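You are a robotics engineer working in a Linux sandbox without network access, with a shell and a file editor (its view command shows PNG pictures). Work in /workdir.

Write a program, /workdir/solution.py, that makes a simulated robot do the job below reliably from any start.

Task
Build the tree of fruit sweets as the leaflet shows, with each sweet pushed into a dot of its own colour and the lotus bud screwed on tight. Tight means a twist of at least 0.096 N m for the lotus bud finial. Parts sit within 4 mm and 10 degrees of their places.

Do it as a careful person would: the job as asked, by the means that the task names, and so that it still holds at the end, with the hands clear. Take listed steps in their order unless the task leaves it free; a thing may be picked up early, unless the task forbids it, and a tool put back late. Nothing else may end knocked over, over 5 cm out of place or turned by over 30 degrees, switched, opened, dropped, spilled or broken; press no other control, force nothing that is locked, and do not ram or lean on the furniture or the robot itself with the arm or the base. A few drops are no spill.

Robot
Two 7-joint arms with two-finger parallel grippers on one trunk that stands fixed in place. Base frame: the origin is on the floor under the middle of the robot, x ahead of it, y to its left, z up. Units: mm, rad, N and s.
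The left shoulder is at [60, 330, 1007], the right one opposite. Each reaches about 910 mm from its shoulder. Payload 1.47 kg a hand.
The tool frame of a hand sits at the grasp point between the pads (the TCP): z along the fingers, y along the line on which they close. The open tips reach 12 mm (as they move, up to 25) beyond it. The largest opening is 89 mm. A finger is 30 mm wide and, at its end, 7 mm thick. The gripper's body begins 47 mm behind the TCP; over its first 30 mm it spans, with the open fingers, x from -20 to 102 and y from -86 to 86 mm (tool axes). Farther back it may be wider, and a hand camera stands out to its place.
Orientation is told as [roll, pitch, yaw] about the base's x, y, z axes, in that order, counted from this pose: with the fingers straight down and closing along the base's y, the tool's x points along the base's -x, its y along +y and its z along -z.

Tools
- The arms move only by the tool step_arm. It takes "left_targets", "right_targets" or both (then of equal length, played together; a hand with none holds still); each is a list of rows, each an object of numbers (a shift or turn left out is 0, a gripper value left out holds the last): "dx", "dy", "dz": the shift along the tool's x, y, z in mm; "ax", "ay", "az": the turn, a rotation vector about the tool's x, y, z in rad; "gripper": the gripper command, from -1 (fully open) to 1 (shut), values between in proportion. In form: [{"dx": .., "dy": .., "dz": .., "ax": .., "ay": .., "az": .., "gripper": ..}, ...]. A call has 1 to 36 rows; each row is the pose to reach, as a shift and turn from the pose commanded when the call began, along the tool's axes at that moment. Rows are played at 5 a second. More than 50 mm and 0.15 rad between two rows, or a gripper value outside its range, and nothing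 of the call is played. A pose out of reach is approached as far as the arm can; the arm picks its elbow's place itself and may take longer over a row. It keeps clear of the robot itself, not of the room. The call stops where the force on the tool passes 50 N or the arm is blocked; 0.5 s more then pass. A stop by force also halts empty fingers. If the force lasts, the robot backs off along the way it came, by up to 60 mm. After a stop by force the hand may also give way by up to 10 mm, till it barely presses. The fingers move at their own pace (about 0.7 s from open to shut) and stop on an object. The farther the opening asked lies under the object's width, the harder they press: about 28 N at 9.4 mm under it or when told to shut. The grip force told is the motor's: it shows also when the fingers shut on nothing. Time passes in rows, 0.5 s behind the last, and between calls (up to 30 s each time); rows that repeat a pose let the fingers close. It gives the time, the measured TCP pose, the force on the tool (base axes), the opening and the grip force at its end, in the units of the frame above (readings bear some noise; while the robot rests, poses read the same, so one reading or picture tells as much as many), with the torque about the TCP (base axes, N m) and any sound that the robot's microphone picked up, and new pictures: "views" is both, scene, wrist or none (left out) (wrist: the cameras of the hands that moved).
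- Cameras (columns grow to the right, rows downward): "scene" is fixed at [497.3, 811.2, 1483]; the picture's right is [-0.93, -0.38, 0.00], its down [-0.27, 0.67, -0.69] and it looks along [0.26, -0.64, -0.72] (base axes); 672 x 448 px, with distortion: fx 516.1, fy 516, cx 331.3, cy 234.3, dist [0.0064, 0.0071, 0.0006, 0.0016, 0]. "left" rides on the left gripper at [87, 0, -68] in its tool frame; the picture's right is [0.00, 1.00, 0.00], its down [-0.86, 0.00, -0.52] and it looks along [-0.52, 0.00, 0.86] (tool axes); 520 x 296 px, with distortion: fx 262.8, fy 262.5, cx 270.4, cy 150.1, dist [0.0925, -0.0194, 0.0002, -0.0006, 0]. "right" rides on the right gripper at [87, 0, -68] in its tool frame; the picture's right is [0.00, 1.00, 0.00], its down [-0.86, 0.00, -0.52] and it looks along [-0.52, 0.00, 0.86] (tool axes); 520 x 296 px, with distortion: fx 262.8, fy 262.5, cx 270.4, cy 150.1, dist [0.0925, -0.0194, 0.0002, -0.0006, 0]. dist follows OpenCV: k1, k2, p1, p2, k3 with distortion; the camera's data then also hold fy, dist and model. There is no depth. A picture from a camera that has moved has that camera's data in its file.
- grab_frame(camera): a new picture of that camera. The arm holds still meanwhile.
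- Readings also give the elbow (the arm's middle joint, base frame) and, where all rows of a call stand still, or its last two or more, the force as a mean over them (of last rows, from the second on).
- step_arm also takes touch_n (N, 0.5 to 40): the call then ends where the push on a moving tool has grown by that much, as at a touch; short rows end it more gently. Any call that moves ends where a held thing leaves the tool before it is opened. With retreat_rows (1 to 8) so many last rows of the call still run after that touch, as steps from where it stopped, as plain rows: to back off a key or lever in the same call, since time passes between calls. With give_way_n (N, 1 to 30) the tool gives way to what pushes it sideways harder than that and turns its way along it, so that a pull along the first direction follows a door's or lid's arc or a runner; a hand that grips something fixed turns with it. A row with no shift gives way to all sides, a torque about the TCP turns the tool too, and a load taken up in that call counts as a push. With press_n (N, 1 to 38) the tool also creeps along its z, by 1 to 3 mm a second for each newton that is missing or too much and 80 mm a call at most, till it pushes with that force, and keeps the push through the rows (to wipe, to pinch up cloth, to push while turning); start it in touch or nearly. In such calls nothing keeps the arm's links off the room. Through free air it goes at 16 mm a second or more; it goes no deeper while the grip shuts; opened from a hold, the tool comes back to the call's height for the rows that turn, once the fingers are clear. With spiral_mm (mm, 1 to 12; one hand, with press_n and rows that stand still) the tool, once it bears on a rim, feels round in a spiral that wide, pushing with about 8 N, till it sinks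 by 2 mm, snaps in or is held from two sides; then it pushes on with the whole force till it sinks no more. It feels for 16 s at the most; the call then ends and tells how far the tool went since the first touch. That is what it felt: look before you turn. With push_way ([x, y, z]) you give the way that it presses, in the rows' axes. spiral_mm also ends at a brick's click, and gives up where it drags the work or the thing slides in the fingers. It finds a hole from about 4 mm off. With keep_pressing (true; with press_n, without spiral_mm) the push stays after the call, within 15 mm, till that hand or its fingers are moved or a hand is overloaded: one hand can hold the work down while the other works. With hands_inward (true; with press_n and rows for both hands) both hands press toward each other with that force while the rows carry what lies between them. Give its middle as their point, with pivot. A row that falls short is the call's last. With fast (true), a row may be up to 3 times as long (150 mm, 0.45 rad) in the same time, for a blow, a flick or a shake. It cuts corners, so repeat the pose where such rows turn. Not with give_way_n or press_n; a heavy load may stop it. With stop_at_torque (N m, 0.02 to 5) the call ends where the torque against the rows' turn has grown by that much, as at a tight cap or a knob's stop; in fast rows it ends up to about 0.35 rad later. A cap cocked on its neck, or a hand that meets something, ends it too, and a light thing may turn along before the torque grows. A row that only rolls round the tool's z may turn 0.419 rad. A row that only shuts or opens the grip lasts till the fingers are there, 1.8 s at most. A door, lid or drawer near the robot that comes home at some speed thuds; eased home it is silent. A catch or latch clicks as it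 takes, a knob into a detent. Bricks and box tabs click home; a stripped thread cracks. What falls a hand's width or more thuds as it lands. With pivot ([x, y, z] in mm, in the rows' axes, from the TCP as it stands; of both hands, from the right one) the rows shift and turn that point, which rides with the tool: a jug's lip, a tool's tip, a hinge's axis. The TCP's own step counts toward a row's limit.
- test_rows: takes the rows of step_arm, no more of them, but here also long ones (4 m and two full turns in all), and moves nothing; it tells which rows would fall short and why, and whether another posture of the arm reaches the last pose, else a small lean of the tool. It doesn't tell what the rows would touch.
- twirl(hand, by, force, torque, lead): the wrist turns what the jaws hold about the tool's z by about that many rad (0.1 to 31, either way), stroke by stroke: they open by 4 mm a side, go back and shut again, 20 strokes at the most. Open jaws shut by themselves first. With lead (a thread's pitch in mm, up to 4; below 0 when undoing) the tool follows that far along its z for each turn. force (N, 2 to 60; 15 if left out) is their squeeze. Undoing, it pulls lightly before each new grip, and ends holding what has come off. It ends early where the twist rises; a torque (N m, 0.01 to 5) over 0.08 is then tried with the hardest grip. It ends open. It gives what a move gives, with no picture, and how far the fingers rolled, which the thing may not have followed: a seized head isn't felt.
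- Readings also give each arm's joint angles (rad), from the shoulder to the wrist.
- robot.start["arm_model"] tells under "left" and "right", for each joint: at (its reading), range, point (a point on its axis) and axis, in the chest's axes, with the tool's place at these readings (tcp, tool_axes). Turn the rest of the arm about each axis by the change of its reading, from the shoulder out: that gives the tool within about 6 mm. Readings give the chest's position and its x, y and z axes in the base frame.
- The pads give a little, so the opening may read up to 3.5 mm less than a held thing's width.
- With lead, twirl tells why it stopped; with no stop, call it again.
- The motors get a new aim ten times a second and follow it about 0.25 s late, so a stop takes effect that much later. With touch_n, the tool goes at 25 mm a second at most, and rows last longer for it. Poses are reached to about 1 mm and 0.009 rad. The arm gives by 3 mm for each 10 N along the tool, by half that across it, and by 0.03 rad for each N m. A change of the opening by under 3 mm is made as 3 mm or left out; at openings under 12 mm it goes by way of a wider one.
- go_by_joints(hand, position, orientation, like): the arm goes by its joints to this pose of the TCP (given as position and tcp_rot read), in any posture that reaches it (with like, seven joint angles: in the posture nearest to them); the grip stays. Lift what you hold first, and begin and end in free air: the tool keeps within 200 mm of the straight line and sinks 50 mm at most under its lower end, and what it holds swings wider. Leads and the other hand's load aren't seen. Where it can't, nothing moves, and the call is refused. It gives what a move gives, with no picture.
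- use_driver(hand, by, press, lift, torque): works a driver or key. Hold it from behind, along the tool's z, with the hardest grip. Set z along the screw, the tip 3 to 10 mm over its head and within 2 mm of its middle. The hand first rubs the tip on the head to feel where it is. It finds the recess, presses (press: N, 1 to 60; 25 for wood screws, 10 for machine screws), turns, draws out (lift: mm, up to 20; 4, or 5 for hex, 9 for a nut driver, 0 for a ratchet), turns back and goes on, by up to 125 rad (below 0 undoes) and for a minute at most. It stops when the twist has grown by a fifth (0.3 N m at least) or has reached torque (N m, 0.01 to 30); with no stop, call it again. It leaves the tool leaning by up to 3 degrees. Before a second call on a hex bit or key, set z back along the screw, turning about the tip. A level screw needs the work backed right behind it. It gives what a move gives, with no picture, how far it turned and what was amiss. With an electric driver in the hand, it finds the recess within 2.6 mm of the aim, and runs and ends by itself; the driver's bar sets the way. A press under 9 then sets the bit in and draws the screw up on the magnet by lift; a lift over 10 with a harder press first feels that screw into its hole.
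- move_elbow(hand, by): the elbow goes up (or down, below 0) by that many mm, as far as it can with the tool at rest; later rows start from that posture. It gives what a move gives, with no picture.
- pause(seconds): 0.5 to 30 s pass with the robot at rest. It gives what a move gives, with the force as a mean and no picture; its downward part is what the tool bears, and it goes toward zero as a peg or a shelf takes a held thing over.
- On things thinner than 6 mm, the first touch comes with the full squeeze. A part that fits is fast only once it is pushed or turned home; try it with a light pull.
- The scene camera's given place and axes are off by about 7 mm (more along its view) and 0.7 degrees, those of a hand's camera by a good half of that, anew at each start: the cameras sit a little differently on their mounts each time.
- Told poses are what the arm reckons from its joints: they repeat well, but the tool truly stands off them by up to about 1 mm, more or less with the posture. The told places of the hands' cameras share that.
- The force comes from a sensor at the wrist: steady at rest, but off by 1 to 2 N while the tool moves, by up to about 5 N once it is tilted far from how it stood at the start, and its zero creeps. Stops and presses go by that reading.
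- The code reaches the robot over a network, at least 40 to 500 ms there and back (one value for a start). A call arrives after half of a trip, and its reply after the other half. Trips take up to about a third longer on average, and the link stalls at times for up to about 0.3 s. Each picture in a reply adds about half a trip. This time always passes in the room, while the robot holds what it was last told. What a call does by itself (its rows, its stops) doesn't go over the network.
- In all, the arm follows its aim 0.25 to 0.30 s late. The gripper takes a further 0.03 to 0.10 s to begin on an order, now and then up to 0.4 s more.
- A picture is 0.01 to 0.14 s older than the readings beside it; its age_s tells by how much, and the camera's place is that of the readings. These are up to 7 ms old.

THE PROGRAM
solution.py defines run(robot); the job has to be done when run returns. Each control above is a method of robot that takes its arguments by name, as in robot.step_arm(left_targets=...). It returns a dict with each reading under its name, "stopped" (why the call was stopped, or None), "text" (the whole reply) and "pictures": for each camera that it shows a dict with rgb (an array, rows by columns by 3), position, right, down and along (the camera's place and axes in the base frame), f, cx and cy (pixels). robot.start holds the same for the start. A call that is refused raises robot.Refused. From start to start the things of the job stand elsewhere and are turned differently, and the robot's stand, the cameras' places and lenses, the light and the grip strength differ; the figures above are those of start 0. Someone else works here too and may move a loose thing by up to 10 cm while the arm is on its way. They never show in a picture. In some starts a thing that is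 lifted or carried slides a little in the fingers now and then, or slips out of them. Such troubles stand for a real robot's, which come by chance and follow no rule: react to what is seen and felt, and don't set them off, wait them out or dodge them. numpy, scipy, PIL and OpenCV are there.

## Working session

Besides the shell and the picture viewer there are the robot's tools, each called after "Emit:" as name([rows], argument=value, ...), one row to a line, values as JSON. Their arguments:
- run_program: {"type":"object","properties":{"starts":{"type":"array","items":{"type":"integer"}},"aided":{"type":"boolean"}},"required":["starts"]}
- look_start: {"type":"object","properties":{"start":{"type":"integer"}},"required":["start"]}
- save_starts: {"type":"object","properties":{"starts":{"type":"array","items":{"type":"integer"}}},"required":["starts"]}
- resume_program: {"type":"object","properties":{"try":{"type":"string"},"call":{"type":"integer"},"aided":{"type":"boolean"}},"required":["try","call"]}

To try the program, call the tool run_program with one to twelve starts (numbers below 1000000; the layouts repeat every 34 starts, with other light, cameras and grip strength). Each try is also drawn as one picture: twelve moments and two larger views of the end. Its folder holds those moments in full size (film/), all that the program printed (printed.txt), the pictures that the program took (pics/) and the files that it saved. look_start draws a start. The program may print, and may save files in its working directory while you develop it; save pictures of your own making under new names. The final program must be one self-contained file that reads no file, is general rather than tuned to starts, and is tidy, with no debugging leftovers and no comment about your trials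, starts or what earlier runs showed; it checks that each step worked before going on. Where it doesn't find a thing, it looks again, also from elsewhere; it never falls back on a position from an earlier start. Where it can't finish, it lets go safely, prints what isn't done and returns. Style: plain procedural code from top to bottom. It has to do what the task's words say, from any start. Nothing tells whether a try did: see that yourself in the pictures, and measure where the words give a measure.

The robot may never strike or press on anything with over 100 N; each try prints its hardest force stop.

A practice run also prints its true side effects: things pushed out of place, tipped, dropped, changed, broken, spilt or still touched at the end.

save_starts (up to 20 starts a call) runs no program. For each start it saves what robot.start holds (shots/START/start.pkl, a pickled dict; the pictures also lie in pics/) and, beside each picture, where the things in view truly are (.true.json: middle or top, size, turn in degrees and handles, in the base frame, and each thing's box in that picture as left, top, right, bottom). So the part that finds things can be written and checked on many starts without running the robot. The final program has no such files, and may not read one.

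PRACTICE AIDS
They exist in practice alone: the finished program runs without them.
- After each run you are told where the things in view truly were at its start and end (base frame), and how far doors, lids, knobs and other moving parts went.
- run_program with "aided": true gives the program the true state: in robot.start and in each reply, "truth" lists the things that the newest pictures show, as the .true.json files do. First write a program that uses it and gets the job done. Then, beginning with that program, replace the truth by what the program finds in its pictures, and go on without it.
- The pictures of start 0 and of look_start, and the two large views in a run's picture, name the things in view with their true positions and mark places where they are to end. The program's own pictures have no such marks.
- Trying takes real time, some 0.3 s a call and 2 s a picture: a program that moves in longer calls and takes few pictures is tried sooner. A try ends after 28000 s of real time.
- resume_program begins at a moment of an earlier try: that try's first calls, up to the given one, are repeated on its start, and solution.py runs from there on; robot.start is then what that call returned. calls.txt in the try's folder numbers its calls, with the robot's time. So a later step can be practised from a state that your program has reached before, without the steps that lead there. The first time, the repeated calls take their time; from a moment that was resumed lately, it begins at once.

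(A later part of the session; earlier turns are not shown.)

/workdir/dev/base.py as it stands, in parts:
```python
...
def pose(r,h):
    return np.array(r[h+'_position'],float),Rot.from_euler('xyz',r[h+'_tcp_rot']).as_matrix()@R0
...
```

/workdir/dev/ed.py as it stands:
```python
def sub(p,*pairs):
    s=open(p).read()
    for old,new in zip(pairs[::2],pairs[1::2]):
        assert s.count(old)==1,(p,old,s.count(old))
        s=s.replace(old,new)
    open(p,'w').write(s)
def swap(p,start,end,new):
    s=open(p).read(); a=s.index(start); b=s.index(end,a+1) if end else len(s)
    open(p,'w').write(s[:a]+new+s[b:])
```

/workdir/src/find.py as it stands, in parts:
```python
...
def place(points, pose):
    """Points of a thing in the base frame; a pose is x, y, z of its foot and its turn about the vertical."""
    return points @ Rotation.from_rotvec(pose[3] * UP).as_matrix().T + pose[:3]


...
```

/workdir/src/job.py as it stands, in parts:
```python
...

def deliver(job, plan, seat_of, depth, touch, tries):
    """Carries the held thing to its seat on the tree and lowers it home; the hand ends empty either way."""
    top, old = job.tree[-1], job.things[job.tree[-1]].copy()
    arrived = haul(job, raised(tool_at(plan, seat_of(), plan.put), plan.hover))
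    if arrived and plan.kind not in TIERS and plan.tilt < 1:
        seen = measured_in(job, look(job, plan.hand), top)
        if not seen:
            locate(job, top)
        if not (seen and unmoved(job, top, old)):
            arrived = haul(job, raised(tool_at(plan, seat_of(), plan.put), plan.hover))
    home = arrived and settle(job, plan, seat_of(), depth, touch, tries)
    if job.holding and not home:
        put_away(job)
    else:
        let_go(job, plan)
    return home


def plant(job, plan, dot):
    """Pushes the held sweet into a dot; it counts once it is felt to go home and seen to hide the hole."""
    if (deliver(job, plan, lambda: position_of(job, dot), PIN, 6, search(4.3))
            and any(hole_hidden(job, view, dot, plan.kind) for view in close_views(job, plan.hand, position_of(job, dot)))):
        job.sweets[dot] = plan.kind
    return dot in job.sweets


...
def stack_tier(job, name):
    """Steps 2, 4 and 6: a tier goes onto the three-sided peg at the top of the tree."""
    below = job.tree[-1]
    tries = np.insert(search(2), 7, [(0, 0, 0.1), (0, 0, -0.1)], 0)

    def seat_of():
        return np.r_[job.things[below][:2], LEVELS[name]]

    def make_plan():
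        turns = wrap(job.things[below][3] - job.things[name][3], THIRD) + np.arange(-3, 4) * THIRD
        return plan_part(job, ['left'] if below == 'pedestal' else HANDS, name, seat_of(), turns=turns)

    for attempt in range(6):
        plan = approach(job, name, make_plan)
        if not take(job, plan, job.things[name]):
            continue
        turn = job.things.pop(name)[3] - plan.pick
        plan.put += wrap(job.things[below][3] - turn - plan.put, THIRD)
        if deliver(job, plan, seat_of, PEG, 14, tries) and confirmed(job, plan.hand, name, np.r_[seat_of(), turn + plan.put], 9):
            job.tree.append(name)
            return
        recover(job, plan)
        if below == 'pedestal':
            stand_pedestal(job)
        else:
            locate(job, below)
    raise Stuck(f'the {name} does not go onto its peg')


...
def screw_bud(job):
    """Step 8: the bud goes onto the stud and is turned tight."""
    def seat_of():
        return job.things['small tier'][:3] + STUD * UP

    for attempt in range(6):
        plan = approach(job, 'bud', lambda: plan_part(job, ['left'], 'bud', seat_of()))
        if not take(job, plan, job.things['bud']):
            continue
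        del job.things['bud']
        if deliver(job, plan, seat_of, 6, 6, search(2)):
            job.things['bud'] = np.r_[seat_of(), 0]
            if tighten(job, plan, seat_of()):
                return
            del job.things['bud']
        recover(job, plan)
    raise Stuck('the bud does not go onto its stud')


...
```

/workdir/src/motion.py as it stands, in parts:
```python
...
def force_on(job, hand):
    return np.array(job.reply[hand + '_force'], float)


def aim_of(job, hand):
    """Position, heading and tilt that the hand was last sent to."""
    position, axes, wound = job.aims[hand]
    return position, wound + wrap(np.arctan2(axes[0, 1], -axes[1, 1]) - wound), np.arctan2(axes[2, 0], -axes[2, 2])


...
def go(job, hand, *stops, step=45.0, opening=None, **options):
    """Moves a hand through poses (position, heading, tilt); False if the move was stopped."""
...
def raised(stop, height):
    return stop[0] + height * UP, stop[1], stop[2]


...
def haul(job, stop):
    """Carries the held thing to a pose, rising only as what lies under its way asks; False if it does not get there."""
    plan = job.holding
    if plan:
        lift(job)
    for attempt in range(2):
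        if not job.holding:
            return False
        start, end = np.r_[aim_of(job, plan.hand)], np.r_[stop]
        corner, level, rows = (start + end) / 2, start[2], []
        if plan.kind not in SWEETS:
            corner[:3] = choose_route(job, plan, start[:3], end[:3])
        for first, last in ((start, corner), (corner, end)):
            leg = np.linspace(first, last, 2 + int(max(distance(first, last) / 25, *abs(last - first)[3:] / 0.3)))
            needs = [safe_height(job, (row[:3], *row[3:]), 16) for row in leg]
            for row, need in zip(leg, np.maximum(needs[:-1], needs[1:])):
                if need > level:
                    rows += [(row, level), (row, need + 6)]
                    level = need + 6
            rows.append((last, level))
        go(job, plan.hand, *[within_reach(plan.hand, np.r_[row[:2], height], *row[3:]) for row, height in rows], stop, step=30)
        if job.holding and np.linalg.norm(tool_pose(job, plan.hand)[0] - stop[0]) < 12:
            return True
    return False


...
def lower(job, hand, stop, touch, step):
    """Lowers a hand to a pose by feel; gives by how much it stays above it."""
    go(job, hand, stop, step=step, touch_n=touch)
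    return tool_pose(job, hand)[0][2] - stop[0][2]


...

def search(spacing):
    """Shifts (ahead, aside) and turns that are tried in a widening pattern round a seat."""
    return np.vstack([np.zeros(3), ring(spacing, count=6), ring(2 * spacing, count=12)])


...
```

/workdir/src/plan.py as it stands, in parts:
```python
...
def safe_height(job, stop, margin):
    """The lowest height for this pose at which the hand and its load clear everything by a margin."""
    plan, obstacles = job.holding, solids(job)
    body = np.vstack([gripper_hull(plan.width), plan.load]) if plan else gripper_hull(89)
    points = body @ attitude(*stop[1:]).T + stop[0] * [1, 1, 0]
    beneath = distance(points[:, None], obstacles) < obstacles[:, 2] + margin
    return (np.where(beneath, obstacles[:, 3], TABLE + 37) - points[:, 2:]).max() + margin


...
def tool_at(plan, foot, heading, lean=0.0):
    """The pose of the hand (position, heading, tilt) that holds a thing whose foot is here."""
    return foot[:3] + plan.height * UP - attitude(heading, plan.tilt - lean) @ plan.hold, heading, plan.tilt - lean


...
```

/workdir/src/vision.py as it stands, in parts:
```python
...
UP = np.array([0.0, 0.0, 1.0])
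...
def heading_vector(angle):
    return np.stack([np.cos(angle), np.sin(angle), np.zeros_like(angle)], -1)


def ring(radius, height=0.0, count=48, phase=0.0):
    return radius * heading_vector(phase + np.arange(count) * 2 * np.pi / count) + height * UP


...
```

```bash
cd /workdir && ls dev runs | head -120 && cat dev/build.py dev/wrap.py dev/st.py dev/ed.py dev/d1.py dev/inject.py
```

```text
dev:
base.py
build.py
cal0.pkl
cam.py
coarse.pkl
col.py
col2.py
colours.pkl
corr0.npy
d1.py
data.py
dr.py
drop.py
ds1.py
ds1v.py
ds2.py
e1.py
e2.py
e3.py
e4.py
e5.py
e6.py
ed.py
ev2.py
ev3.py
inject.py
jl.py
lp.py
m1.py
m2.py
m3.py
m4.py
m5.py
m6.py
m7.py
m8.py
m9.py
mont.py
sh.py
sl.py
st.py
t1.py
t10.py
t11.py
t12.py
t13.py
t2.py
t3.py
t4.py
t5.py
t6.py
t7.py
t8.py
t9.py
tilt.py
tr.py
wrap.py

runs:
003_start8
004_start0
005_start0
006_start0
007_start0
008_start0
009_start0
010_start1
010_start14
010_start5
010_start9
011_start0
011_start1
011_start10
011_start11
011_start2
011_start3
011_start4
011_start5
011_start6
011_start7
011_start8
011_start9
012_start12
012_start13
012_start14
012_start15
012_start16
012_start17
012_start18
012_start19
012_start20
012_start21
012_start22
012_start23
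013_start0
013_start3
013_start6
013_start8
014_start0
015_start0
015_start1
015_start10
015_start14
015_start18
015_start2
015_start22
015_start3
015_start4
015_start5
015_start7
015_start9
016_start100
016_start101
016_start102
016_start103
016_start104
016_start105
016_start106
016_start107
import sys,os
parts=[open('/workdir/src/vision.py').read().rstrip('\n')]
for n in('find','plan','motion','job'):
    parts.append(open(f'/workdir/src/{n}.py').read().split('#--\n',1)[1].rstrip('\n'))
s='\n\n\n'.join(parts)+'\n'
for f in sys.argv[1:]: s+=open(f'/workdir/dev/{f}.py').read()
open('/workdir/solution.py','w').write(s);compile(s,'solution.py','exec')


# ---- development wrapper
import pickle, time, traceback, copy
np.set_printoptions(suppress=True, precision=1, linewidth=220)
LOG = []
DEV = SimpleNamespace(job=None, t0=time.time(), n=0, drop=False, fits=[])
def _truth(r):
    return r.get('truth') or []
def _state(j):
    return None if j is None else copy.deepcopy(dict(things=j.things, sweets=j.sweets, mounts=j.mounts, tree=j.tree, layout=getattr(j, 'layout', None), whites=j.whites,
        holding=j.holding and SimpleNamespace(**{k: v for k, v in vars(j.holding).items() if k != 'view'})))
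class Spy:
    def __init__(s, robot): s.r = robot; s.start = robot.start; s.Refused = robot.Refused; LOG.append(('start', {}, robot.start, None))
    def __getattr__(s, name):
        def call(**kw):
            j = DEV.job
            r = getattr(s.r, name)(**kw); DEV.n += 1
            LOG.append((name, kw, r, _state(j)))
            if name != 'grab_frame':
                h = kw.get('hand') or ('left' if 'left_targets' in kw else 'right')
                rows = kw.get(h + '_targets', [])
                print(f"  #{DEV.n} {r['time']:.1f} {h[0]} {len(rows)}", np.array(r[h + '_position']), np.degrees(r[h + '_tcp_rot']), 'F', r[h + '_force'], 'T', r[h + '_ft_torque'][2], 'w', r[h + '_gripper_width'], r[h + '_grasp_force'], 'touch' if 'touch_n' in kw else '', (r['stopped'] or '')[:90], *[l[:150] for l in r['text'].split('\n') if l.startswith(('sound', 'heard', 'micro', 'note', 'fingers rolled')) or 'out of reach' in l])
            else:
                print(f"  #{DEV.n} look", kw['camera'], *[f"[{t['name']} {t['centre']} yaw {t['yaw']} tilt {t['tilt']} foot {t['foot_top_z'][0]}]" for t in _truth(r) if t['tilt'] > 1 or j is not None and j.holding is not None and np.linalg.norm(np.array(t['centre']) - tool_pose(j, j.holding.hand)[0]) < 36])
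            return r
        return call
def _trace(name, after=None):
    f = globals()[name]
    def g(job, *a, **k):
        DEV.job = job; t0 = time.process_time()
        print(f'> {name}', *[x for x in a if isinstance(x, (str, tuple))], f'real {time.time() - DEV.t0:.0f}')
        out = f(job, *a, **k)
        DEV.cpu = time.process_time() - t0
        if after: after(job, out, *a)
        return out
    globals()[name] = g
def _cmp(job, name):
    T = _truth(LOG[-1][2]); p = job.things.get(name)
    if p is None: return ''
    if name == 'block':
        e = [np.array(min(T, key=lambda t: distance(t['centre'], position_of(job, s)))['centre'][:2]) - position_of(job, s)[:2] for s in job.sweets if s[0] == 'block' and T]
        e = [x for x in e if np.hypot(*x) < 15]
        return f'{p[:3]} {np.degrees(p[3]):.1f} err {-np.mean(e, 0) if e else None}'
    t = [t for t in T if name.split()[0] in t['name']]
    return f'{p[:3]} {np.degrees(p[3]):.1f}' + (f" err {p[:2] - t[0]['centre'][:2]} {(np.degrees(p[3]) - t[0]['yaw'] - 30) % 120 - 60:.1f} foot {t[0]['foot_top_z'][0]}" if t else '')
def _fit(job, out, views, kind, near):
    u = out[2].apply(UP); DEV.fits.append((DEV.n, kind, near))
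    print(f'  = fit {kind} {out[0]:.2f} near', near, 'foot', out[1], f'way {np.degrees(np.arctan2(u[1], u[0])):.0f} lean {np.degrees(np.arccos(np.clip(u[2], -1, 1))):.0f} cpu {DEV.cpu:.1f}')
def _pf(job, p, *a):
    print('  = plan', f'cost {p.cost:.1f} cpu {DEV.cpu:.1f}', p.cost < np.inf and f'{p.hand} pick {np.degrees(p.pick):.0f} tilt {np.degrees(p.tilt - p.lean):.0f} put {np.degrees(p.put):.0f} tilt {np.degrees(p.tilt):.0f} bite {p.bite:.1f} hold {p.hold} open {p.opening} to {p.dot} {p.target}')
for _n in ('survey', 'stand_pedestal', 'stack_tier', 'screw_bud', 'move_aside', 'approach_peg', 'find_fallen', 'put_away', 'set_down'):
    _trace(_n)
_trace('recover', lambda job, out, plan: print('  = recovered', plan.kind))
_trace('plant', lambda job, out, plan, dot: print('  = planted', out, plan.kind))
_trace('fit_loose', _fit)
_trace('plan_fallen', _pf)
_trace('calibrate', lambda job, out, hand: print('  mount', job.mounts[hand] * [1, 1, 1, 1e3, 1e3, 1e3]))
_trace('measured_in', lambda job, out, view, name: print('  =', out, _cmp(job, name)))
_trace('locate', lambda job, out, name, *a: print('  located', name, job.things[name]))
_trace('settle', lambda job, out, plan, *a: print('  = settle', out, plan.kind, plan.hand, f'tilt {np.degrees(plan.tilt):.0f}'))
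_run = run
def run(robot):
    import sys, re
    out, sys.stdout = sys.stdout, open('dev.txt', 'w', buffering=1)
    try: _run(Spy(robot))
    except Exception: traceback.print_exc(file=sys.stdout)
    finally:
        print('real', round(time.time() - DEV.t0), 'calls', DEV.n); pickle.dump(LOG, open('log.pkl', 'wb')); pickle.dump(DEV.fits, open('fits.pkl', 'wb'))
        sys.stdout = out
        print(*[l[:110] for l in open('dev.txt').read().split('\n') if re.match('Done|Not|real|Trace|\\w+Error|\\w*Refused|! ', l)][:12], sep='\n')
# settle statistics from dev.txt
import sys,re,glob,collections
C=collections.Counter()
for f in sorted(glob.glob(f'runs/{sys.argv[1]}*/dev.txt')):
    T=open(f).read().split('\n')
    for i,l in enumerate(T):
        if l.startswith('> settle'):
            j=next((k for k in range(i,len(T)) if T[k].startswith('  = settle')),None)
            if j is None: continue
            rows=[x for x in T[i+1:j] if 'touch' in x]
            z=[float(re.search(r'\[\s*(\S+)\s+(\S+)\s+(\S+?)\s*\]',x).group(3)) for x in rows]
            z0=float(re.search(r'\[\s*(\S+)\s+(\S+)\s+(\S+?)\s*\]',T[i+1]).group(3))
            kind=T[j].split()[3]; depth={'bud':6,'large':13,'medium':13,'small':13}.get(kind,14)
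            sh=[round(a-(z0-depth-10),1) for a in z]; F=[re.search(r'F (\[.*?\])',x).group(1) for x in rows]
            C[kind,len(z)>1]+=1
            if len(z)>1 or len(sys.argv)>2 and kind in sys.argv[2:]: print(f.split('/')[1][4:],T[i+1].split()[0],T[j][11:],sh[:9],*F[:3])
print(sorted(C.items()))
def sub(p,*pairs):
    s=open(p).read()
    for old,new in zip(pairs[::2],pairs[1::2]):
        assert s.count(old)==1,(p,old,s.count(old))
        s=s.replace(old,new)
    open(p,'w').write(s)
def swap(p,start,end,new):
    s=open(p).read(); a=s.index(start); b=s.index(end,a+1) if end else len(s)
    open(p,'w').write(s[:a]+new+s[b:])

DROPS = {'large tier': 0.4, 'medium tier': 0.4, 'small tier': 0.4, 'bud': 1.0, 'pedestal': 0, 'sweet': 0.5, 'share': 1.0}


# ---- development: lets things go on purpose, to practise the recovery
DEV.skip, DEV.done, DEV.rng = set(), {}, None
_go, _recover, _free = go, recover, free_dots
def go(job, hand, *stops, step=45.0, **options):
    plan = job.holding
    if DEV.rng is None and 'bud' in job.things: DEV.rng = np.random.default_rng(int(job.things['bud'][0] * 10 + job.things['bud'][1]))
    if plan and step == 30 and not hasattr(plan, 'source') and not hasattr(plan, 'tossed'):
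        plan.tossed = True
        count = DEV.done.get(plan.kind, 0)
        if count < (2 if plan.kind in SWEETS else 1) and DEV.rng.random() < DROPS.get(plan.kind, DROPS['sweet']):
            DEV.done[plan.kind] = count + 1
            robot = job.robot
            def step_arm(**kw):
                rows = kw[hand + '_targets']; k = int(DEV.rng.integers(0, len(rows)) * DROPS['share'])
                rows = rows[:k + 3]; rows[k]['gripper'] = 1 - 2 * (plan.width + 16) / 89
                robot.step_arm(**{hand + '_targets': rows})
                r = dict(robot.step_arm(**{hand + '_targets': [{'dz': 0.0}] * 3})); r['stopped'] = 'the held thing left the tool'
                print('INJECT', plan.kind, k, r[hand + '_position'])
                return r
            job.robot = SimpleNamespace(step_arm=step_arm)
            try: return _go(job, hand, *stops, step=step, **options)
            finally: job.robot = robot
    return _go(job, hand, *stops, step=step, **options)
def free_dots(job, name, colours=SWEETS):
    return [d for d in _free(job, name, colours) if d not in DEV.skip]
def recover(job, plan):
    try: _recover(job, plan)
    except Stuck as trouble:
        if plan.kind not in SWEETS: raise
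        print('! ', trouble)
        if job.holding: put_away(job)
        DEV.skip.add(max(free_dots(job, job.tree[-1], [plan.kind]), key=lambda dot: distance(position_of(job, dot), SHOULDERS['right'])))
```

```bash
cd /workdir && python dev/st.py 016 bud large medium small | cut -c1-220
```

```text
start100 #37 True large tier left tilt 14 [0.4] [-3.3, 1.1, 6.4]
start100 #153 True medium tier right tilt 23 [0.4] [0.2, -0.2, 3.7]
start101 #35 True large tier left tilt 9 [-0.7] [-3.5, 0.4, 4.8]
start101 #151 True medium tier right tilt 32 [0.9] [-0.6, -0.6, 5.5]
start101 #285 True small tier left tilt 0 [0.0] [-2.1, 1.2, 7.5]
start101 #350 True bud left tilt 0 [-0.1] [0.8, -0.2, 0.7]
start102 #46 True large tier left tilt 9 [0.0] [-5.5, 1.9, 6.1]
start102 #114 True yellow left tilt 0 [14.1, 15.9, 0.9] [-0.1, 0.0, 0.3] [-0.3, -0.1, 0.7] [-0.5, -0.2, 0.5]
start102 #166 True medium tier right tilt 32 [1.3] [-3.1, -0.6, 5.1]
start102 #266 True small tier left tilt 0 [-0.5] [-2.7, 1.1, 8.2]
start102 #331 True bud left tilt 0 [-0.4] [0.0, -0.3, 0.8]
start103 #46 True large tier left tilt 14 [0.1] [-4.8, 2.5, 4.3]
start103 #156 True medium tier right tilt 41 [1.1] [-1.1, -6.2, 5.6]
start103 #259 True small tier left tilt 0 [0.4] [-2.6, 1.2, 7.4]
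start103 #333 True bud left tilt 0 [0.0] [-0.2, 0.5, -0.2]
start104 #35 True large tier left tilt 9 [1.5] [-5.4, 2.3, 7.1]
start104 #150 True medium tier right tilt 37 [-1.2] [-0.7, 2.4, 3.8]
start105 #31 True large tier left tilt 9 [-0.9] [-4.7, 2.8, 6.1]
start105 #141 True medium tier right tilt 41 [0.1] [-1.5, -0.6, 4.7]
start105 #245 True small tier left tilt 0 [9.1, 0.5] [-0.4, 1.1, 0.0] [-1.0, 2.4, 7.4]
start105 #291 True pink right tilt 9 [7.8, 8.2, 8.1, 8.4, 8.6, 8.3, 8.3, 8.0, 8.1] [0.3, 0.1, 1.5] [0.0, 0.0, 1.4] [0.1, 0.2, 1.0]
start105 #411 True bud left tilt 0 [-0.7] [0.2, 0.0, -0.1]
start106 #31 True large tier left tilt 9 [-0.1] [-5.5, 3.2, 7.6]
start106 #141 True medium tier right tilt 28 [0.3] [-0.9, -2.0, 4.8]
start106 #279 True purple right tilt 0 [11.9, 11.5, 6.8, 7.1, 6.6] [-1.2, 0.8, 1.0] [-0.3, 0.7, 2.1] [-0.3, 0.8, 1.8]
start107 #37 True large tier left tilt 9 [1.1] [-3.2, 1.2, 5.5]
start107 #147 True medium tier right tilt 18 [0.4] [-3.0, -3.0, 5.7]
start108 #33 True large tier left tilt 14 [7.5, -0.1] [0.2, 0.5, -2.9] [-3.5, 4.0, 5.7]
start108 #148 True medium tier right tilt 18 [0.5] [-1.6, -2.1, 4.0]
start108 #251 True small tier left tilt 0 [0.8] [-3.1, 1.0, 7.8]
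start108 #323 True bud left tilt 0 [1.8] [-0.2, -0.3, 0.2]
start109 #31 True large tier left tilt 14 [0.0] [-4.3, 2.2, 6.4]
start109 #147 True medium tier right tilt 32 [0.3] [-4.3, -2.3, 4.6]
start109 #254 True small tier left tilt 0 [-0.5] [-2.2, 1.7, 7.6]
start109 #319 False bud left tilt 0 [14.3, 14.5, 14.4, 14.1, 14.0, 14.1, 14.2, 14.8, 14.5] [0.1, -0.3, 0.5] [0.1, 1.0, 0.4] [-0.1, -0.6, -0.1]
start110 #47 True large tier left tilt 9 [-0.2] [-3.4, 0.3, 5.0]
start110 #166 True medium tier right tilt 28 [0.3] [-1.8, -1.0, 4.4]
start110 #269 True small tier left tilt 0 [0.7] [-2.7, 1.2, 7.1]
start110 #329 True bud left tilt 0 [-0.8] [-1.6, 0.8, 5.3]
start111 #56 True large tier left tilt 9 [0.3] [-5.0, 1.1, 5.8]
start111 #170 True medium tier left tilt 28 [0.4] [-3.5, -1.9, 6.8]
start111 #302 True small tier left tilt 0 [0.4] [-2.4, 0.3, 6.8]
start111 #371 True bud left tilt 0 [-0.3] [0.4, 0.3, 1.0]
[(('bud', False), 7), (('bud', True), 1), (('large', False), 11), (('large', True), 1), (('medium', False), 12), (('orange', False), 33), (('pink', False), 23), (('pink', True), 1), (('purple', False), 35), (('purple', T
```

```bash
cd /workdir && grep -n "settle" -A14 runs/016_start109/dev.txt | tail -90 | cut -c1-210
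```

```text
398-  #264 506.2 l 4 [559.3 -27.6 789.1] [  0.1   0.1 144.2] F [-0.1, 0.1, 0.2] T 0.0 w 22.4 27.9  
--
404:> settle real 1488
405-  #268 516.5 l 4 [627.5 146.8 958. ] [  0.   -0.1 170.6] F [-0.2, 0.2, 0.3] T 0.01 w 22.4 27.7  
406-  #269 520.0 l 13 [628.1 146.7 933.9] [  0.    0.  170.6] F [-0.6, 0.4, 1.4] T 0.02 w 22.4 27.7 touch stopped in row 13 (left hand): the force on the tool changed by as much as was asked; the 
407:  = settle True pink left tilt 0
408-  #270 521.0 l 1 [628.1 146.7 933.8] [  0.    0.  170.6] F [-0.2, 0.1, 0.4] T 0.02 w 32.8 0.1  
409-  #271 522.4 l 4 [628.1 146.4 993.7] [  0.1   0.2 170.6] F [-0.1, 0.2, 0.3] T 0.01 w 32.8 0.1  
410-  #272 look left
411-  = planted True pink
412-  #273 526.6 l 14 [ 598.6 -117.8  829.7] [ -0.2   4.8 140.3] F [-0.1, 0.2, 0.4] T 0.0 w 32.8 0.0  
413-  #274 look left
414-> measured_in block real 1533
415-  = True [ 598.6 -116.9  720. ] -3.1 err None
416-  #275 527.9 l 3 [ 598.8 -117.5  808.4] [ -0.2   4.7 140.3] F [-0.3, 0.1, 0.5] T 0.02 w 32.8 0.0  
417-  #276 530.3 l 9 [ 599.2 -116.8  770.1] [  0.3   4.6 140.4] F [-0.1, 0.2, 0.4] T 0.02 w 32.8 0.1 touch 
418-  #277 531.3 l 1 [ 599.1 -117.1  770.2] [  0.3   4.7 140.4] F [-0.2, -0.4, 0.5] T 0.02 w 22.4 28.2  
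419-> plant ('small tier', 1) real 1546
420-  #278 532.7 l 4 [ 598.8 -117.2  790. ] [  0.3   4.6 140.4] F [-0.2, 0.1, 0.1] T 0.0 w 22.4 27.9  
421-  #279 538.1 l 23 [585.5  53.  920.3] [  0.    4.3 133.4] F [-0.3, 0.1, 0.0] T 0.01 w 22.4 28.0  
--
426:> settle real 1585
427-  #282 544.0 l 4 [575.4 173.9 959.5] [ -0.1   4.6 128.5] F [-0.3, 0.2, 0.4] T 0.01 w 22.4 28.2  
428-  #283 547.2 l 13 [575.2 173.8 935. ] [  0.    4.6 129. ] F [-0.2, 0.1, 1.6] T 0.01 w 22.4 28.1 touch stopped in row 13 (left hand): the force on the tool changed by as much as was asked; the 
429:  = settle True pink left tilt 5
430-  #284 548.2 l 1 [575.2 173.8 934.9] [  0.    4.6 129. ] F [-0.1, 0.2, 0.4] T 0.01 w 32.8 0.0  
431-  #285 549.8 l 4 [575.1 173.7 995. ] [ -0.1   4.6 129. ] F [-0.1, 0.0, 0.1] T 0.01 w 32.8 0.1  
432-  #286 look left
433-  #287 552.3 l 9 [ 554.6  179.8 1108. ] [ -0.3  25.7 163. ] F [-0.1, 0.2, 0.0] T 0.0 w 88.4 0.2  
434-  #288 look left
435-  = planted True pink
436-  #289 555.3 l 10 [ 460.1  530.2 1046. ] [  0.   0. 163.] F [-0.1, 0.4, 0.4] T 0.01 w 88.4 0.1  
437-  #290 557.0 l 0 [ 460.1  529.5 1046.8] [  -0.1    0.1 -153.2] F [-0.2, 0.1, 0.2] T 0.01 w 88.4 0.0  
438-  #291 560.8 r 16 [ 639.7 -162.4  830.8] [   0.     9.2 -163.9] F [-0.5, 0.3, 0.0] T 0.0 w 32.8 0.0  
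439-  #292 look right
440-> measured_in block real 1644
441-  = True [ 599.2 -116.9  720. ] -3.1 err None
442-  #293 562.1 r 3 [ 640.8 -162.8  809.9] [   0.     9.2 -163.9] F [-0.6, 0.3, 0.2] T -0.01 w 32.8 0.1  
443-  #294 564.5 r 9 [ 640.8 -162.8  770.9] [   0.     9.2 -163.9] F [-0.5, 0.4, 0.1] T 0.0 w 32.8 0.0 touch 
--
452:> settle real 1692
453-  #300 577.6 r 4 [577.7 116.  959.7] [  -0.1    9.2 -121.8] F [-0.8, 0.4, -0.1] T -0.01 w 22.0 28.0  
454-  #301 580.9 r 13 [577.9 115.6 936. ] [  -0.1    9.1 -121.9] F [-1.1, 0.4, 1.0] T -0.01 w 22.0 27.7 touch stopped in row 13 (right hand): the force on the tool changed by as much as was asked; the
455:  = settle True pink right tilt 9
456-  #302 581.9 r 1 [577.9 115.7 935.9] [  -0.1    9.1 -121.8] F [-1.0, 0.3, 0.2] T -0.02 w 32.8 0.0  
457-  #303 583.3 r 4 [578.1 115.7 996.4] [  -0.1    9.2 -121.8] F [-0.8, 0.3, 0.3] T -0.01 w 32.8 0.0  
458-  #304 look right
459-  #305 587.6 r 18 [ 459.2 -530.  1044.9] [   0.2    0.2 -121.9] F [-0.4, 0.1, 0.0] T -0.02 w 32.8 0.1  
460-  #306 590.1 r 0 [ 459.7 -530.  1046.6] [  0.2   0.1 153.5] F [-0.4, 0.1, 0.4] T 0.0 w 32.8 0.1  
461-  #307 592.9 l 11 [ 557.   122.4 1108.4] [  0.3  25.9 157.2] F [-0.1, 0.0, 0.3] T 0.01 w 88.4 0.0  
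462-  #308 look left
463-  = planted True pink
464-> screw_bud real 1742
465-  #309 597.0 l 17 [620.1 516.  817.9] [  -0.2   -0.3 -161.7] F [-0.2, 0.1, 0.3] T 0.03 w 45.6 0.0  
466-  #310 look left
467-> measured_in bud real 1750
468-  = True [624.  519.4 720. ] 0.0
469-  #311 598.4 l 3 [623.3 519.8 796.2] [   0.     0.3 -161.8] F [-0.1, 0.1, 0.3] T 0.0 w 45.6 0.1  
--
479:> settle real 1797
480-  #319 616.5 l 5 [ 593.7  145.9 1007.9] [ -0.3   0.  160.8] F [0.0, -0.2, -0.5] T 0.0 w 28.1 27.8  
481-  #320 618.0 l 10 [ 594.3  145.2 1006.2] [ -0.3   0.1 160.7] F [0.1, -0.3, 0.5] T 0.02 w 28.1 27.5 touch stopped in row 4 (left hand): the force on the tool changed by as much as was asked; the c
482-  #321 619.0 l 2 [ 593.3  145.9 1009.5] [  0.1  -0.1 160.8] F [0.0, 0.4, -1.7] T 0.02 w 28.1 27.8  
483-  #322 620.4 l 2 [ 594.8  145.6 1010. ] [  0.4   0.  161.3] F [-0.1, 1.1, -1.1] T 0.01 w 28.1 27.3  
484-  #323 622.0 l 11 [ 595.5  144.8 1006.4] [  0.2   0.1 161.3] F [0.1, 1.0, 0.4] T 0.02 w 28.1 27.8 touch stopped in row 5 (left hand): the force on the tool changed by as much as was asked; the c
485-  #324 623.0 l 2 [ 594.8  145.3 1009.7] [  0.2   0.  161.3] F [-0.2, 0.1, -1.5] T 0.0 w 28.1 27.8  
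486-  #325 624.0 l 2 [ 594.1  146.  1010.2] [  0.3   0.1 160.8] F [0.2, -0.4, -1.5] T 0.01 w 28.1 27.9  
487-  #326 625.6 l 11 [ 594.5  146.5 1006.3] [ -0.1   0.1 160.8] F [-0.1, -0.6, -0.1] T 0.01 w 28.1 27.9 touch stopped in row 5 (left hand): the force on the tool changed by as much as was asked; the c
488-  #327 626.6 l 2 [ 594.5  146.2 1009.4] [ -0.1   0.1 160.8] F [0.2, -0.3, -1.8] T 0.01 w 28.1 27.5  
489-  #328 627.6 l 2 [ 593.4  147.2 1010.8] [ -0.3  -0.2 160.8] F [0.2, -0.3, -1.4] T 0.01 w 28.1 28.0  
490-  #329 629.2 l 11 [ 593.   146.6 1006. ] [ -0.1  -0.1 160.8] F [0.1, -0.5, 0.2] T 0.02 w 28.1 28.0 touch stopped in row 5 (left hand): the force on the tool changed by as much as was asked; the c
491-  #330 630.2 l 2 [ 592.4  147.2 1009.5] [ -0.1  -0.1 160.7] F [0.2, -0.4, -1.7] T 0.01 w 28.1 27.9  
492-  #331 631.2 l 2 [ 592.1  146.2 1009.9] [ -0.2  -0.1 160.7] F [0.2, -0.2, -1.7] T 0.01 w 28.1 27.5  
493-  #332 632.9 l 11 [ 592.5  146.2 1005.9] [  0.    0.  161.3] F [0.1, 0.0, 0.3] T 0.01 w 28.1 28.2 touch stopped in row 5 (left hand): the force on the tool changed by as much as was asked; the c
--
537:  = settle False bud left tilt 0
538-> put_away real 2384
539-> set_down real 2384
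540-  #376 686.4 l 4 [ 595.3  142.3 1029.4] [  0.2  -0.1 160.8] F [-0.1, 0.2, -1.5] T 0.0 w 28.1 27.3  
541-  #377 690.4 l 17 [715.8 264.9 832.3] [ -0.3   0.9 174.1] F [-1.9, 0.6, 15.7] T -0.01 w 28.1 28.3  
542-  #378 692.3 l 6 [716.  264.9 828.1] [ -0.2   0.9 174.2] F [-0.2, 1.6, 18.8] T 0.01 w 28.1 28.1  
543-  #379 696.1 l 23 [716.7 265.2 787.5] [ -0.2   1.1 174.2] F [-0.3, 0.4, 1.2] T 0.02 w 25.6 27.7 touch stopped in row 16 (left hand): the force on the tool changed by as much as was asked; the 
544-  #380 697.4 l 17 [717.3 264.9 787.5] [ -0.2   1.1 174.2] F [-0.1, 0.1, 0.6] T 0.01 w 25.6 27.5 touch stopped in row 3 (left hand): the force on the tool changed by as much as was asked; the c
545-  #381 698.5 l 1 [717.4 265.  787.9] [ -0.1   1.1 174.2] F [-0.1, 0.4, 1.3] T 0.01 w 45.2 0.2  
546-  #382 700.1 l 4 [717.3 265.2 852.4] [  0.3   1.  174.2] F [-0.3, 0.2, 0.0] T 0.01 w 45.6 0.1  
547-> recover real 2461
548-> find_fallen bud real 2461
549-  #383 703.3 l 13 [696.6 267.4 921. ] [ -0.2  25.7 174.1] F [-0.2, 0.0, 0.1] T 0.01 w 88.4 0.1  
550-  #384 look left
551-  #385 704.5 l 2 [691.6 268.9 900. ] [  0.2  25.5 174.7] F [-0.1, 0.1, 0.1] T 0.01 w 88.4 0.0  
```

```bash
cd /workdir && cp -r src src_old3 && cat > /tmp/e.py <<'EOF'
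import sys; sys.path.insert(0,'dev')
from ed import *
swap('src/motion.py','def search(spacing):',None,'''def feel_seat(job, plan, stop, depth, touch, step):
    """Lowers the held thing by feel, following the push of a chamfer; gives by how much it stays above a pose.

    The bud may be on its thread at any height: that shows by the tier's weight when it is lifted.
    """
    hand, free = plan.hand, force_on(job, plan.hand)
    for push in range(3):
        short = lower(job, hand, raised(stop, -9), touch, step) - 9
        if short < 2.6 or not job.holding:
            break
        sideways = (force_on(job, hand) - free) * [1, 1, 0]
        go(job, hand, raised(aim_of(job, hand), 3))
        if plan.kind == 'bud' and force_on(job, hand)[2] < free[2] - 0.65:
            lower(job, hand, raised(stop, -9), touch, 1.2)
            return 0.0
        if short > depth - 1.5 or push == 2:
            break
        stop, step = (stop[0] + sideways / max(1, np.linalg.norm(sideways) / 1.2), *stop[1:]), 1.2
        go(job, hand, raised(stop, short + 3))
    return short


def settle(job, plan, seat, depth, touch):
    """Lowers the held thing until it is home; where it stops early, it tries the places and turns beside the seat.

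    The second try lands on the rim for sure, and so tells how far the thing has slid down in the fingers.
    """
    outward = (seat - job.things[job.tree[-1]][:3]) * [1, 1, 0] + heading_vector(plan.put + np.pi / 2)
    near, far = (place(ring(radius, count=count) * [1.3, 1, 1], np.r_[0, 0, 0, plan.put]) for radius, count in ((2.3, 6), (4.5, 12)))
    shifts = np.vstack([np.zeros(3), 8 * outward / np.linalg.norm(outward), np.zeros(3), near, np.zeros((2, 3)), far])
    above = depth + 20
    for index, shift in enumerate(shifts):
        stop = tool_at(plan, seat + shift, plan.put + {9: 0.1, 10: -0.1}.get(index, 0))
        go(job, plan.hand, raised(stop, above), step=15)
        short = feel_seat(job, plan, stop, depth, touch, 1.2 if index else 2)
        if short < 2.6 or not job.holding:
            return short > -7.5 and job.holding is not None
        above = max(short, depth) + 4 if index else short + depth + 4
        go(job, plan.hand, raised(aim_of(job, plan.hand), above - short - 3), step=6)
        if index == 1:
            seat, above = seat + (short - depth) * UP, depth + 4
    return False
''')
sub('src/job.py','def deliver(job, plan, seat_of, depth, touch, tries):','def deliver(job, plan, seat_of, depth, touch):',
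 'settle(job, plan, seat_of(), depth, touch, tries)','settle(job, plan, seat_of(), depth, touch)',
 'PIN, 6, search(4.3))','PIN, 5)',
 "    tries = np.insert(search(2), 7, [(0, 0, 0.1), (0, 0, -0.1)], 0)\n","",
 'PEG, 14, tries)','PEG, 14)','seat_of, 6, 6, search(2))','seat_of, 6, 6)')
sub('src/motion.py',"safe_height(job, (row[:3], *row[3:]), 16)","safe_height(job, (row[:3], *row[3:]), 24)")
sub('src/plan.py',"TABLE + 37)","TABLE + 29)")
EOF
python /tmp/e.py && python dev/build.py wrap && grep -n "recover\|fit \|plan cost\|Not done\|= planted False" runs/016_start{100,104,107}/dev.txt | cut -c1-220
```

```text
runs/016_start100/dev.txt:309:  = planted False purple
runs/016_start100/dev.txt:310:> recover real 1073
runs/016_start100/dev.txt:322:  = fit purple 0.58 near [654. 344. 731.] foot [659.4 348.8 726.5] way 179 lean 62 cpu 1.7
runs/016_start100/dev.txt:330:  = plan cost 2.6 cpu 0.5 left pick -1 tilt 34 put -84 tilt -28 bite 4.3 hold [-3.   0.  20.6] open 35.6 to ('medium tier', 3) [577.9 100.6 847. ]
runs/016_start100/dev.txt:353:  = recovered purple
runs/016_start100/dev.txt:380:  = planted False purple
runs/016_start100/dev.txt:381:> recover real 1333
runs/016_start100/dev.txt:393:  = fit purple 0.68 near [654. 278. 731.] foot [646.9 276.1 741. ] way 122 lean 180 cpu 1.7
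runs/016_start100/dev.txt:401:  = plan cost 8.8 cpu 0.5 left pick -58 tilt 34 put -127 tilt -23 bite 3.8 hold [-2.5  0.  21.1] open 37 to None [712.  408.  720.8]
runs/016_start100/dev.txt:424:  = fit purple 0.68 near [720. 410. 731.] foot [706.8 405.4 739.8] way 42 lean 134 cpu 1.5
runs/016_start100/dev.txt:432:  = plan cost 6.2 cpu 0.2 left pick 42 tilt 6 put 7 tilt 60 bite 8.4 hold [-8.   0.  16.5] open 37 to None [712.  408.  720.8]
runs/016_start100/dev.txt:453:  = fit purple 0.52 near [720. 410. 731.] foot [713.4 410.5 741. ] way -135 lean 180 cpu 1.6
runs/016_start100/dev.txt:461:  = plan cost 7.6 cpu 0.4 left pick 45 tilt 46 put -127 tilt -11 bite 6.0 hold [-6.5  0.  18.9] open 37 to None [712.  408.  720.8]
runs/016_start100/dev.txt:476:  = fit purple 0.57 near [714. 404. 731.] foot [702.9 408.8 732.1] way 10 lean 90 cpu 1.7
runs/016_start100/dev.txt:484:  = plan cost 0.1 cpu 0.3 left pick 10 tilt -6 put -23 tilt 84 bite 8.5 hold [-3.5  0.  16.4] open 35.6 to ('medium tier', 1) [591.3 190.3 847. ]
runs/016_start100/dev.txt:501:  = fit purple 0.50 near [708. 404. 731.] foot [712.9 410.8 741. ] way 132 lean 180 cpu 1.6
runs/016_start100/dev.txt:509:  = plan cost 6.5 cpu 0.3 left pick 132 tilt -0 put 7 tilt 57 bite 8.2 hold [-8.   0.  16.7] open 37 to None [712.  408.  720.8]
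runs/016_start100/dev.txt:526:  = fit purple 0.51 near [708. 404. 731.] foot [713.5 410.5 741. ] way 134 lean 180 cpu 1.4
runs/016_start100/dev.txt:534:  = plan cost 6.6 cpu 0.2 left pick 134 tilt -0 put 7 tilt 57 bite 8.2 hold [-8.   0.  16.7] open 37 to None [712.  408.  720.8]
runs/016_start100/dev.txt:551:  = fit purple 0.52 near [708. 404. 731.] foot [713.5 410.5 741. ] way 134 lean 180 cpu 1.5
runs/016_start100/dev.txt:559:  = plan cost 6.6 cpu 0.3 left pick 134 tilt -0 put 7 tilt 57 bite 8.2 hold [-8.   0.  16.7] open 37 to None [712.  408.  720.8]
runs/016_start100/dev.txt:564:Not done: the fallen mangosteen cannot be stood up. Missing from the tree: small tier, the tightened bud and 6 sweets.
runs/016_start104/dev.txt:307:  = planted False purple
runs/016_start104/dev.txt:308:> recover real 1139
runs/016_start104/dev.txt:320:  = fit purple 0.72 near [726. 248. 731.] foot [727.1 241.7 741. ] way -138 lean 180 cpu 1.4
runs/016_start104/dev.txt:328:  = plan cost inf cpu 1.2 False
runs/016_start104/dev.txt:329:Not done: no hand can get at the fallen mangosteen. Missing from the tree: small tier, the tightened bud and 7 sweets.
runs/016_start107/dev.txt:305:  = planted False purple
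runs/016_start107/dev.txt:306:> recover real 1161
runs/016_start107/dev.txt:318:  = fit purple 0.34 near [720. 296. 731.] foot [715.7 295.8 739.8] way 134 lean 134 cpu 1.7
runs/016_start107/dev.txt:334:  = fit purple 0.32 near [726. 266. 731.] foot [715.  291.5 739.8] way 128 lean 134 cpu 1.7
runs/016_start107/dev.txt:351:Not done: the mangosteen has fallen out of sight. Missing from the tree: small tier, the tightened bud and 7 sweets.
```

```bash
cd /workdir && cat dev/ds2.py dev/ev2.py dev/ev3.py dev/lp.py
```

```text
import pickle,sys,glob; sys.path[:0]=['src']
from job import *
D=[]
for f in sorted(glob.glob('runs/0*/fits.pkl')):
    run=f.split('/')[1]; L=pickle.load(open(f.replace('fits','log'),'rb'))
    for n,kind,near in pickle.load(open(f,'rb')):
        ks=[k for k in range(n,0,-1) if L[k][0]=='grab_frame'][:3][::-1]; st=L[n][3]
        nm=SWEETS[kind].name if kind in SWEETS else kind.split()[0]
        T=[t for k in ks for t in L[k][2].get('truth') or [] if (t['name'].startswith(nm+' ') or nm in ('bud',) and 'bud' in t['name'])]
        job=SimpleNamespace(**st); known=[position_of(job,s) for s in job.sweets]
        T=[t for t in T if not(t['tilt']<8 and any(distance(t['centre'],p)<5 and -3<t['centre'][2]-p[2]<16 for p in known))]
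        t=min(T,key=lambda t:np.linalg.norm(np.array(t['centre'])-near),default=None)
        if t and np.linalg.norm(np.array(t['centre'])-near)>(170 if kind in TIERS else 70): t=None
        D.append(dict(run=run,n=n,kind=kind,near=near,st=st,pics=[(L[k][1]['camera'],L[k][2]['pictures'][L[k][1]['camera']]) for k in ks],truth=t))
pickle.dump(D,open('/tmp/ds2.pkl','wb'))
for i,d in enumerate(D): t=d['truth']; print(i,d['run'][4:],d['n'],d['kind'],d['near'].round(),t and (t['centre'],t['yaw'],t['tilt'],t['foot_top_z']))
# usage: ev2.py [kinds or indices]  -> errors of fit_loose, overlays in /tmp/a.png
import pickle,sys,time; sys.path[:0]=['src']
from job import *
np.set_printoptions(suppress=True,precision=1,linewidth=220)
OFF={'red':12.5,'yellow':9.5,'orange':4.5,'purple':5.5,'pink':7,'bud':24}
D=pickle.load(open('/tmp/ds2.pkl','rb')); sel=sys.argv[1:]; tiles=[]
for i,d in enumerate(D):
    if not(str(i) in sel or d['kind'].split()[0] in sel): continue
    job=SimpleNamespace(**d['st']); kind=d['kind']; views=[view_from(job,c,p) for c,p in d['pics']]; t0=time.time()
    score,foot,turn=fit_loose(job,views,kind,d['near']); u=turn.apply(UP); t=d['truth']; lean=np.degrees(np.arccos(np.clip(u[2],-1,1)))
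    c=foot+OFF.get(kind,36)*u
    print(i,kind,f'{score:.2f} lean {lean:.0f}', t and f"true {t['tilt']} err {c-t['centre']}", '' if t else c, f'{time.time()-t0:.1f}s')
    row=[]
    for v in views:
        R=120 if kind in TIERS else 40; x,y=project(v,c); S=130
        im=cv2.resize(cv2.getRectSubPix(v.picture['rgb'],(2*R,2*R),(float(x),float(y))),(S,S),interpolation=cv2.INTER_CUBIC)
        f=lambda P:((project(v,P)-[x,y])*S/2/R+S/2).round().astype(np.int32)
        shape=grasp_of(kind).shape; body=shape[shape[:,2]>-1]
        cv2.polylines(im,[cv2.convexHull(f(turn.apply(body)+foot))],True,(0,255,255),1)
        cv2.line(im,tuple(map(int,f(foot))),tuple(map(int,f(foot+(60 if kind in TIERS else -14)*u))),(0,0,255),1)
        row.append(im)
    row=np.hstack(row); cv2.putText(row,f"{i} {score:.2f} lean {lean:.0f}/{t and t['tilt']}",(3,12),0,0.42,(255,255,255),1); tiles.append(row)
while len(tiles)%3: tiles.append(tiles[0]*0)
cv2.imwrite('/tmp/a.png',np.vstack([np.hstack(tiles[k:k+3]) for k in range(0,len(tiles),3)])[...,::-1])
# offline: fit + plan_fallen on the logged falls
import pickle,sys,time; sys.path[:0]=['src']
from job import *
np.set_printoptions(suppress=True,precision=0,linewidth=220)
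D=pickle.load(open('/tmp/ds2.pkl','rb')); sel=sys.argv[1:]
try: FIT=pickle.load(open('/tmp/fit3.pkl','rb'))
except Exception: FIT={}
for i in map(int,sel):
    d=D[i]; job=SimpleNamespace(**d['st']); kind=d['kind']; job.holding=None
    if i not in FIT: FIT[i]=fit_loose(job,[view_from(job,c,p) for c,p in d['pics']],kind,d['near'])
    score,foot,turn=FIT[i]; u=turn.apply(UP); t0=time.time(); c=foot+grasp_of(kind).height*u
    dots=free_dots(job,job.tree[-1],[kind]) if kind in SWEETS else []
    p=plan_fallen(job,kind,foot,turn,dots); tr=job.things['pedestal']
    print(i,kind,c,f'way {np.degrees(np.arctan2(u[1],u[0])):.0f} lean {np.degrees(np.arccos(np.clip(u[2],-1,1))):.0f} tree {distance(c,tr):.0f} at {np.degrees(np.arctan2(*(c-tr[:3])[1::-1])):.0f} block {room_at(c,footprints(job,job.things)):.0f}',f'cost {p.cost:.1f} {time.time()-t0:.1f}s', p.cost < np.inf and f'{p.hand} pick {np.degrees(p.pick):.0f}/{np.degrees(p.tilt - p.lean):.0f} put {np.degrees(p.put):.0f}/{np.degrees(p.tilt):.0f} bite {p.bite:.1f} open {p.opening:.0f} aside {p.aside[:2]} to {p.dot or p.target}')
pickle.dump(FIT,open('/tmp/fit3.pkl','wb'))
# usage: lp.py out scale cols run:i,j,k ...
import pickle,sys,numpy as np,cv2
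out,scale,cols=sys.argv[1],float(sys.argv[2]),int(sys.argv[3]); ims=[]
for a in sys.argv[4:]:
    run,idx=a.split(':'); L=pickle.load(open(f'/workdir/runs/{run}/log.pkl','rb'))
    for i in map(int,idx.split(',')):
        for c,p in L[i][2]['pictures'].items():
            im=cv2.resize(p['rgb'][...,::-1],None,fx=scale*520/p['rgb'].shape[1],fy=scale*296/p['rgb'].shape[0],interpolation=cv2.INTER_CUBIC).copy()
            cv2.putText(im,f'{run} {i} {c}',(3,12),0,0.42,(0,255,255),1); ims.append(im)
while len(ims)%cols: ims.append(ims[0]*0)
cv2.imwrite(out,np.vstack([np.hstack(ims[k:k+cols]) for k in range(0,len(ims),cols)]))
```

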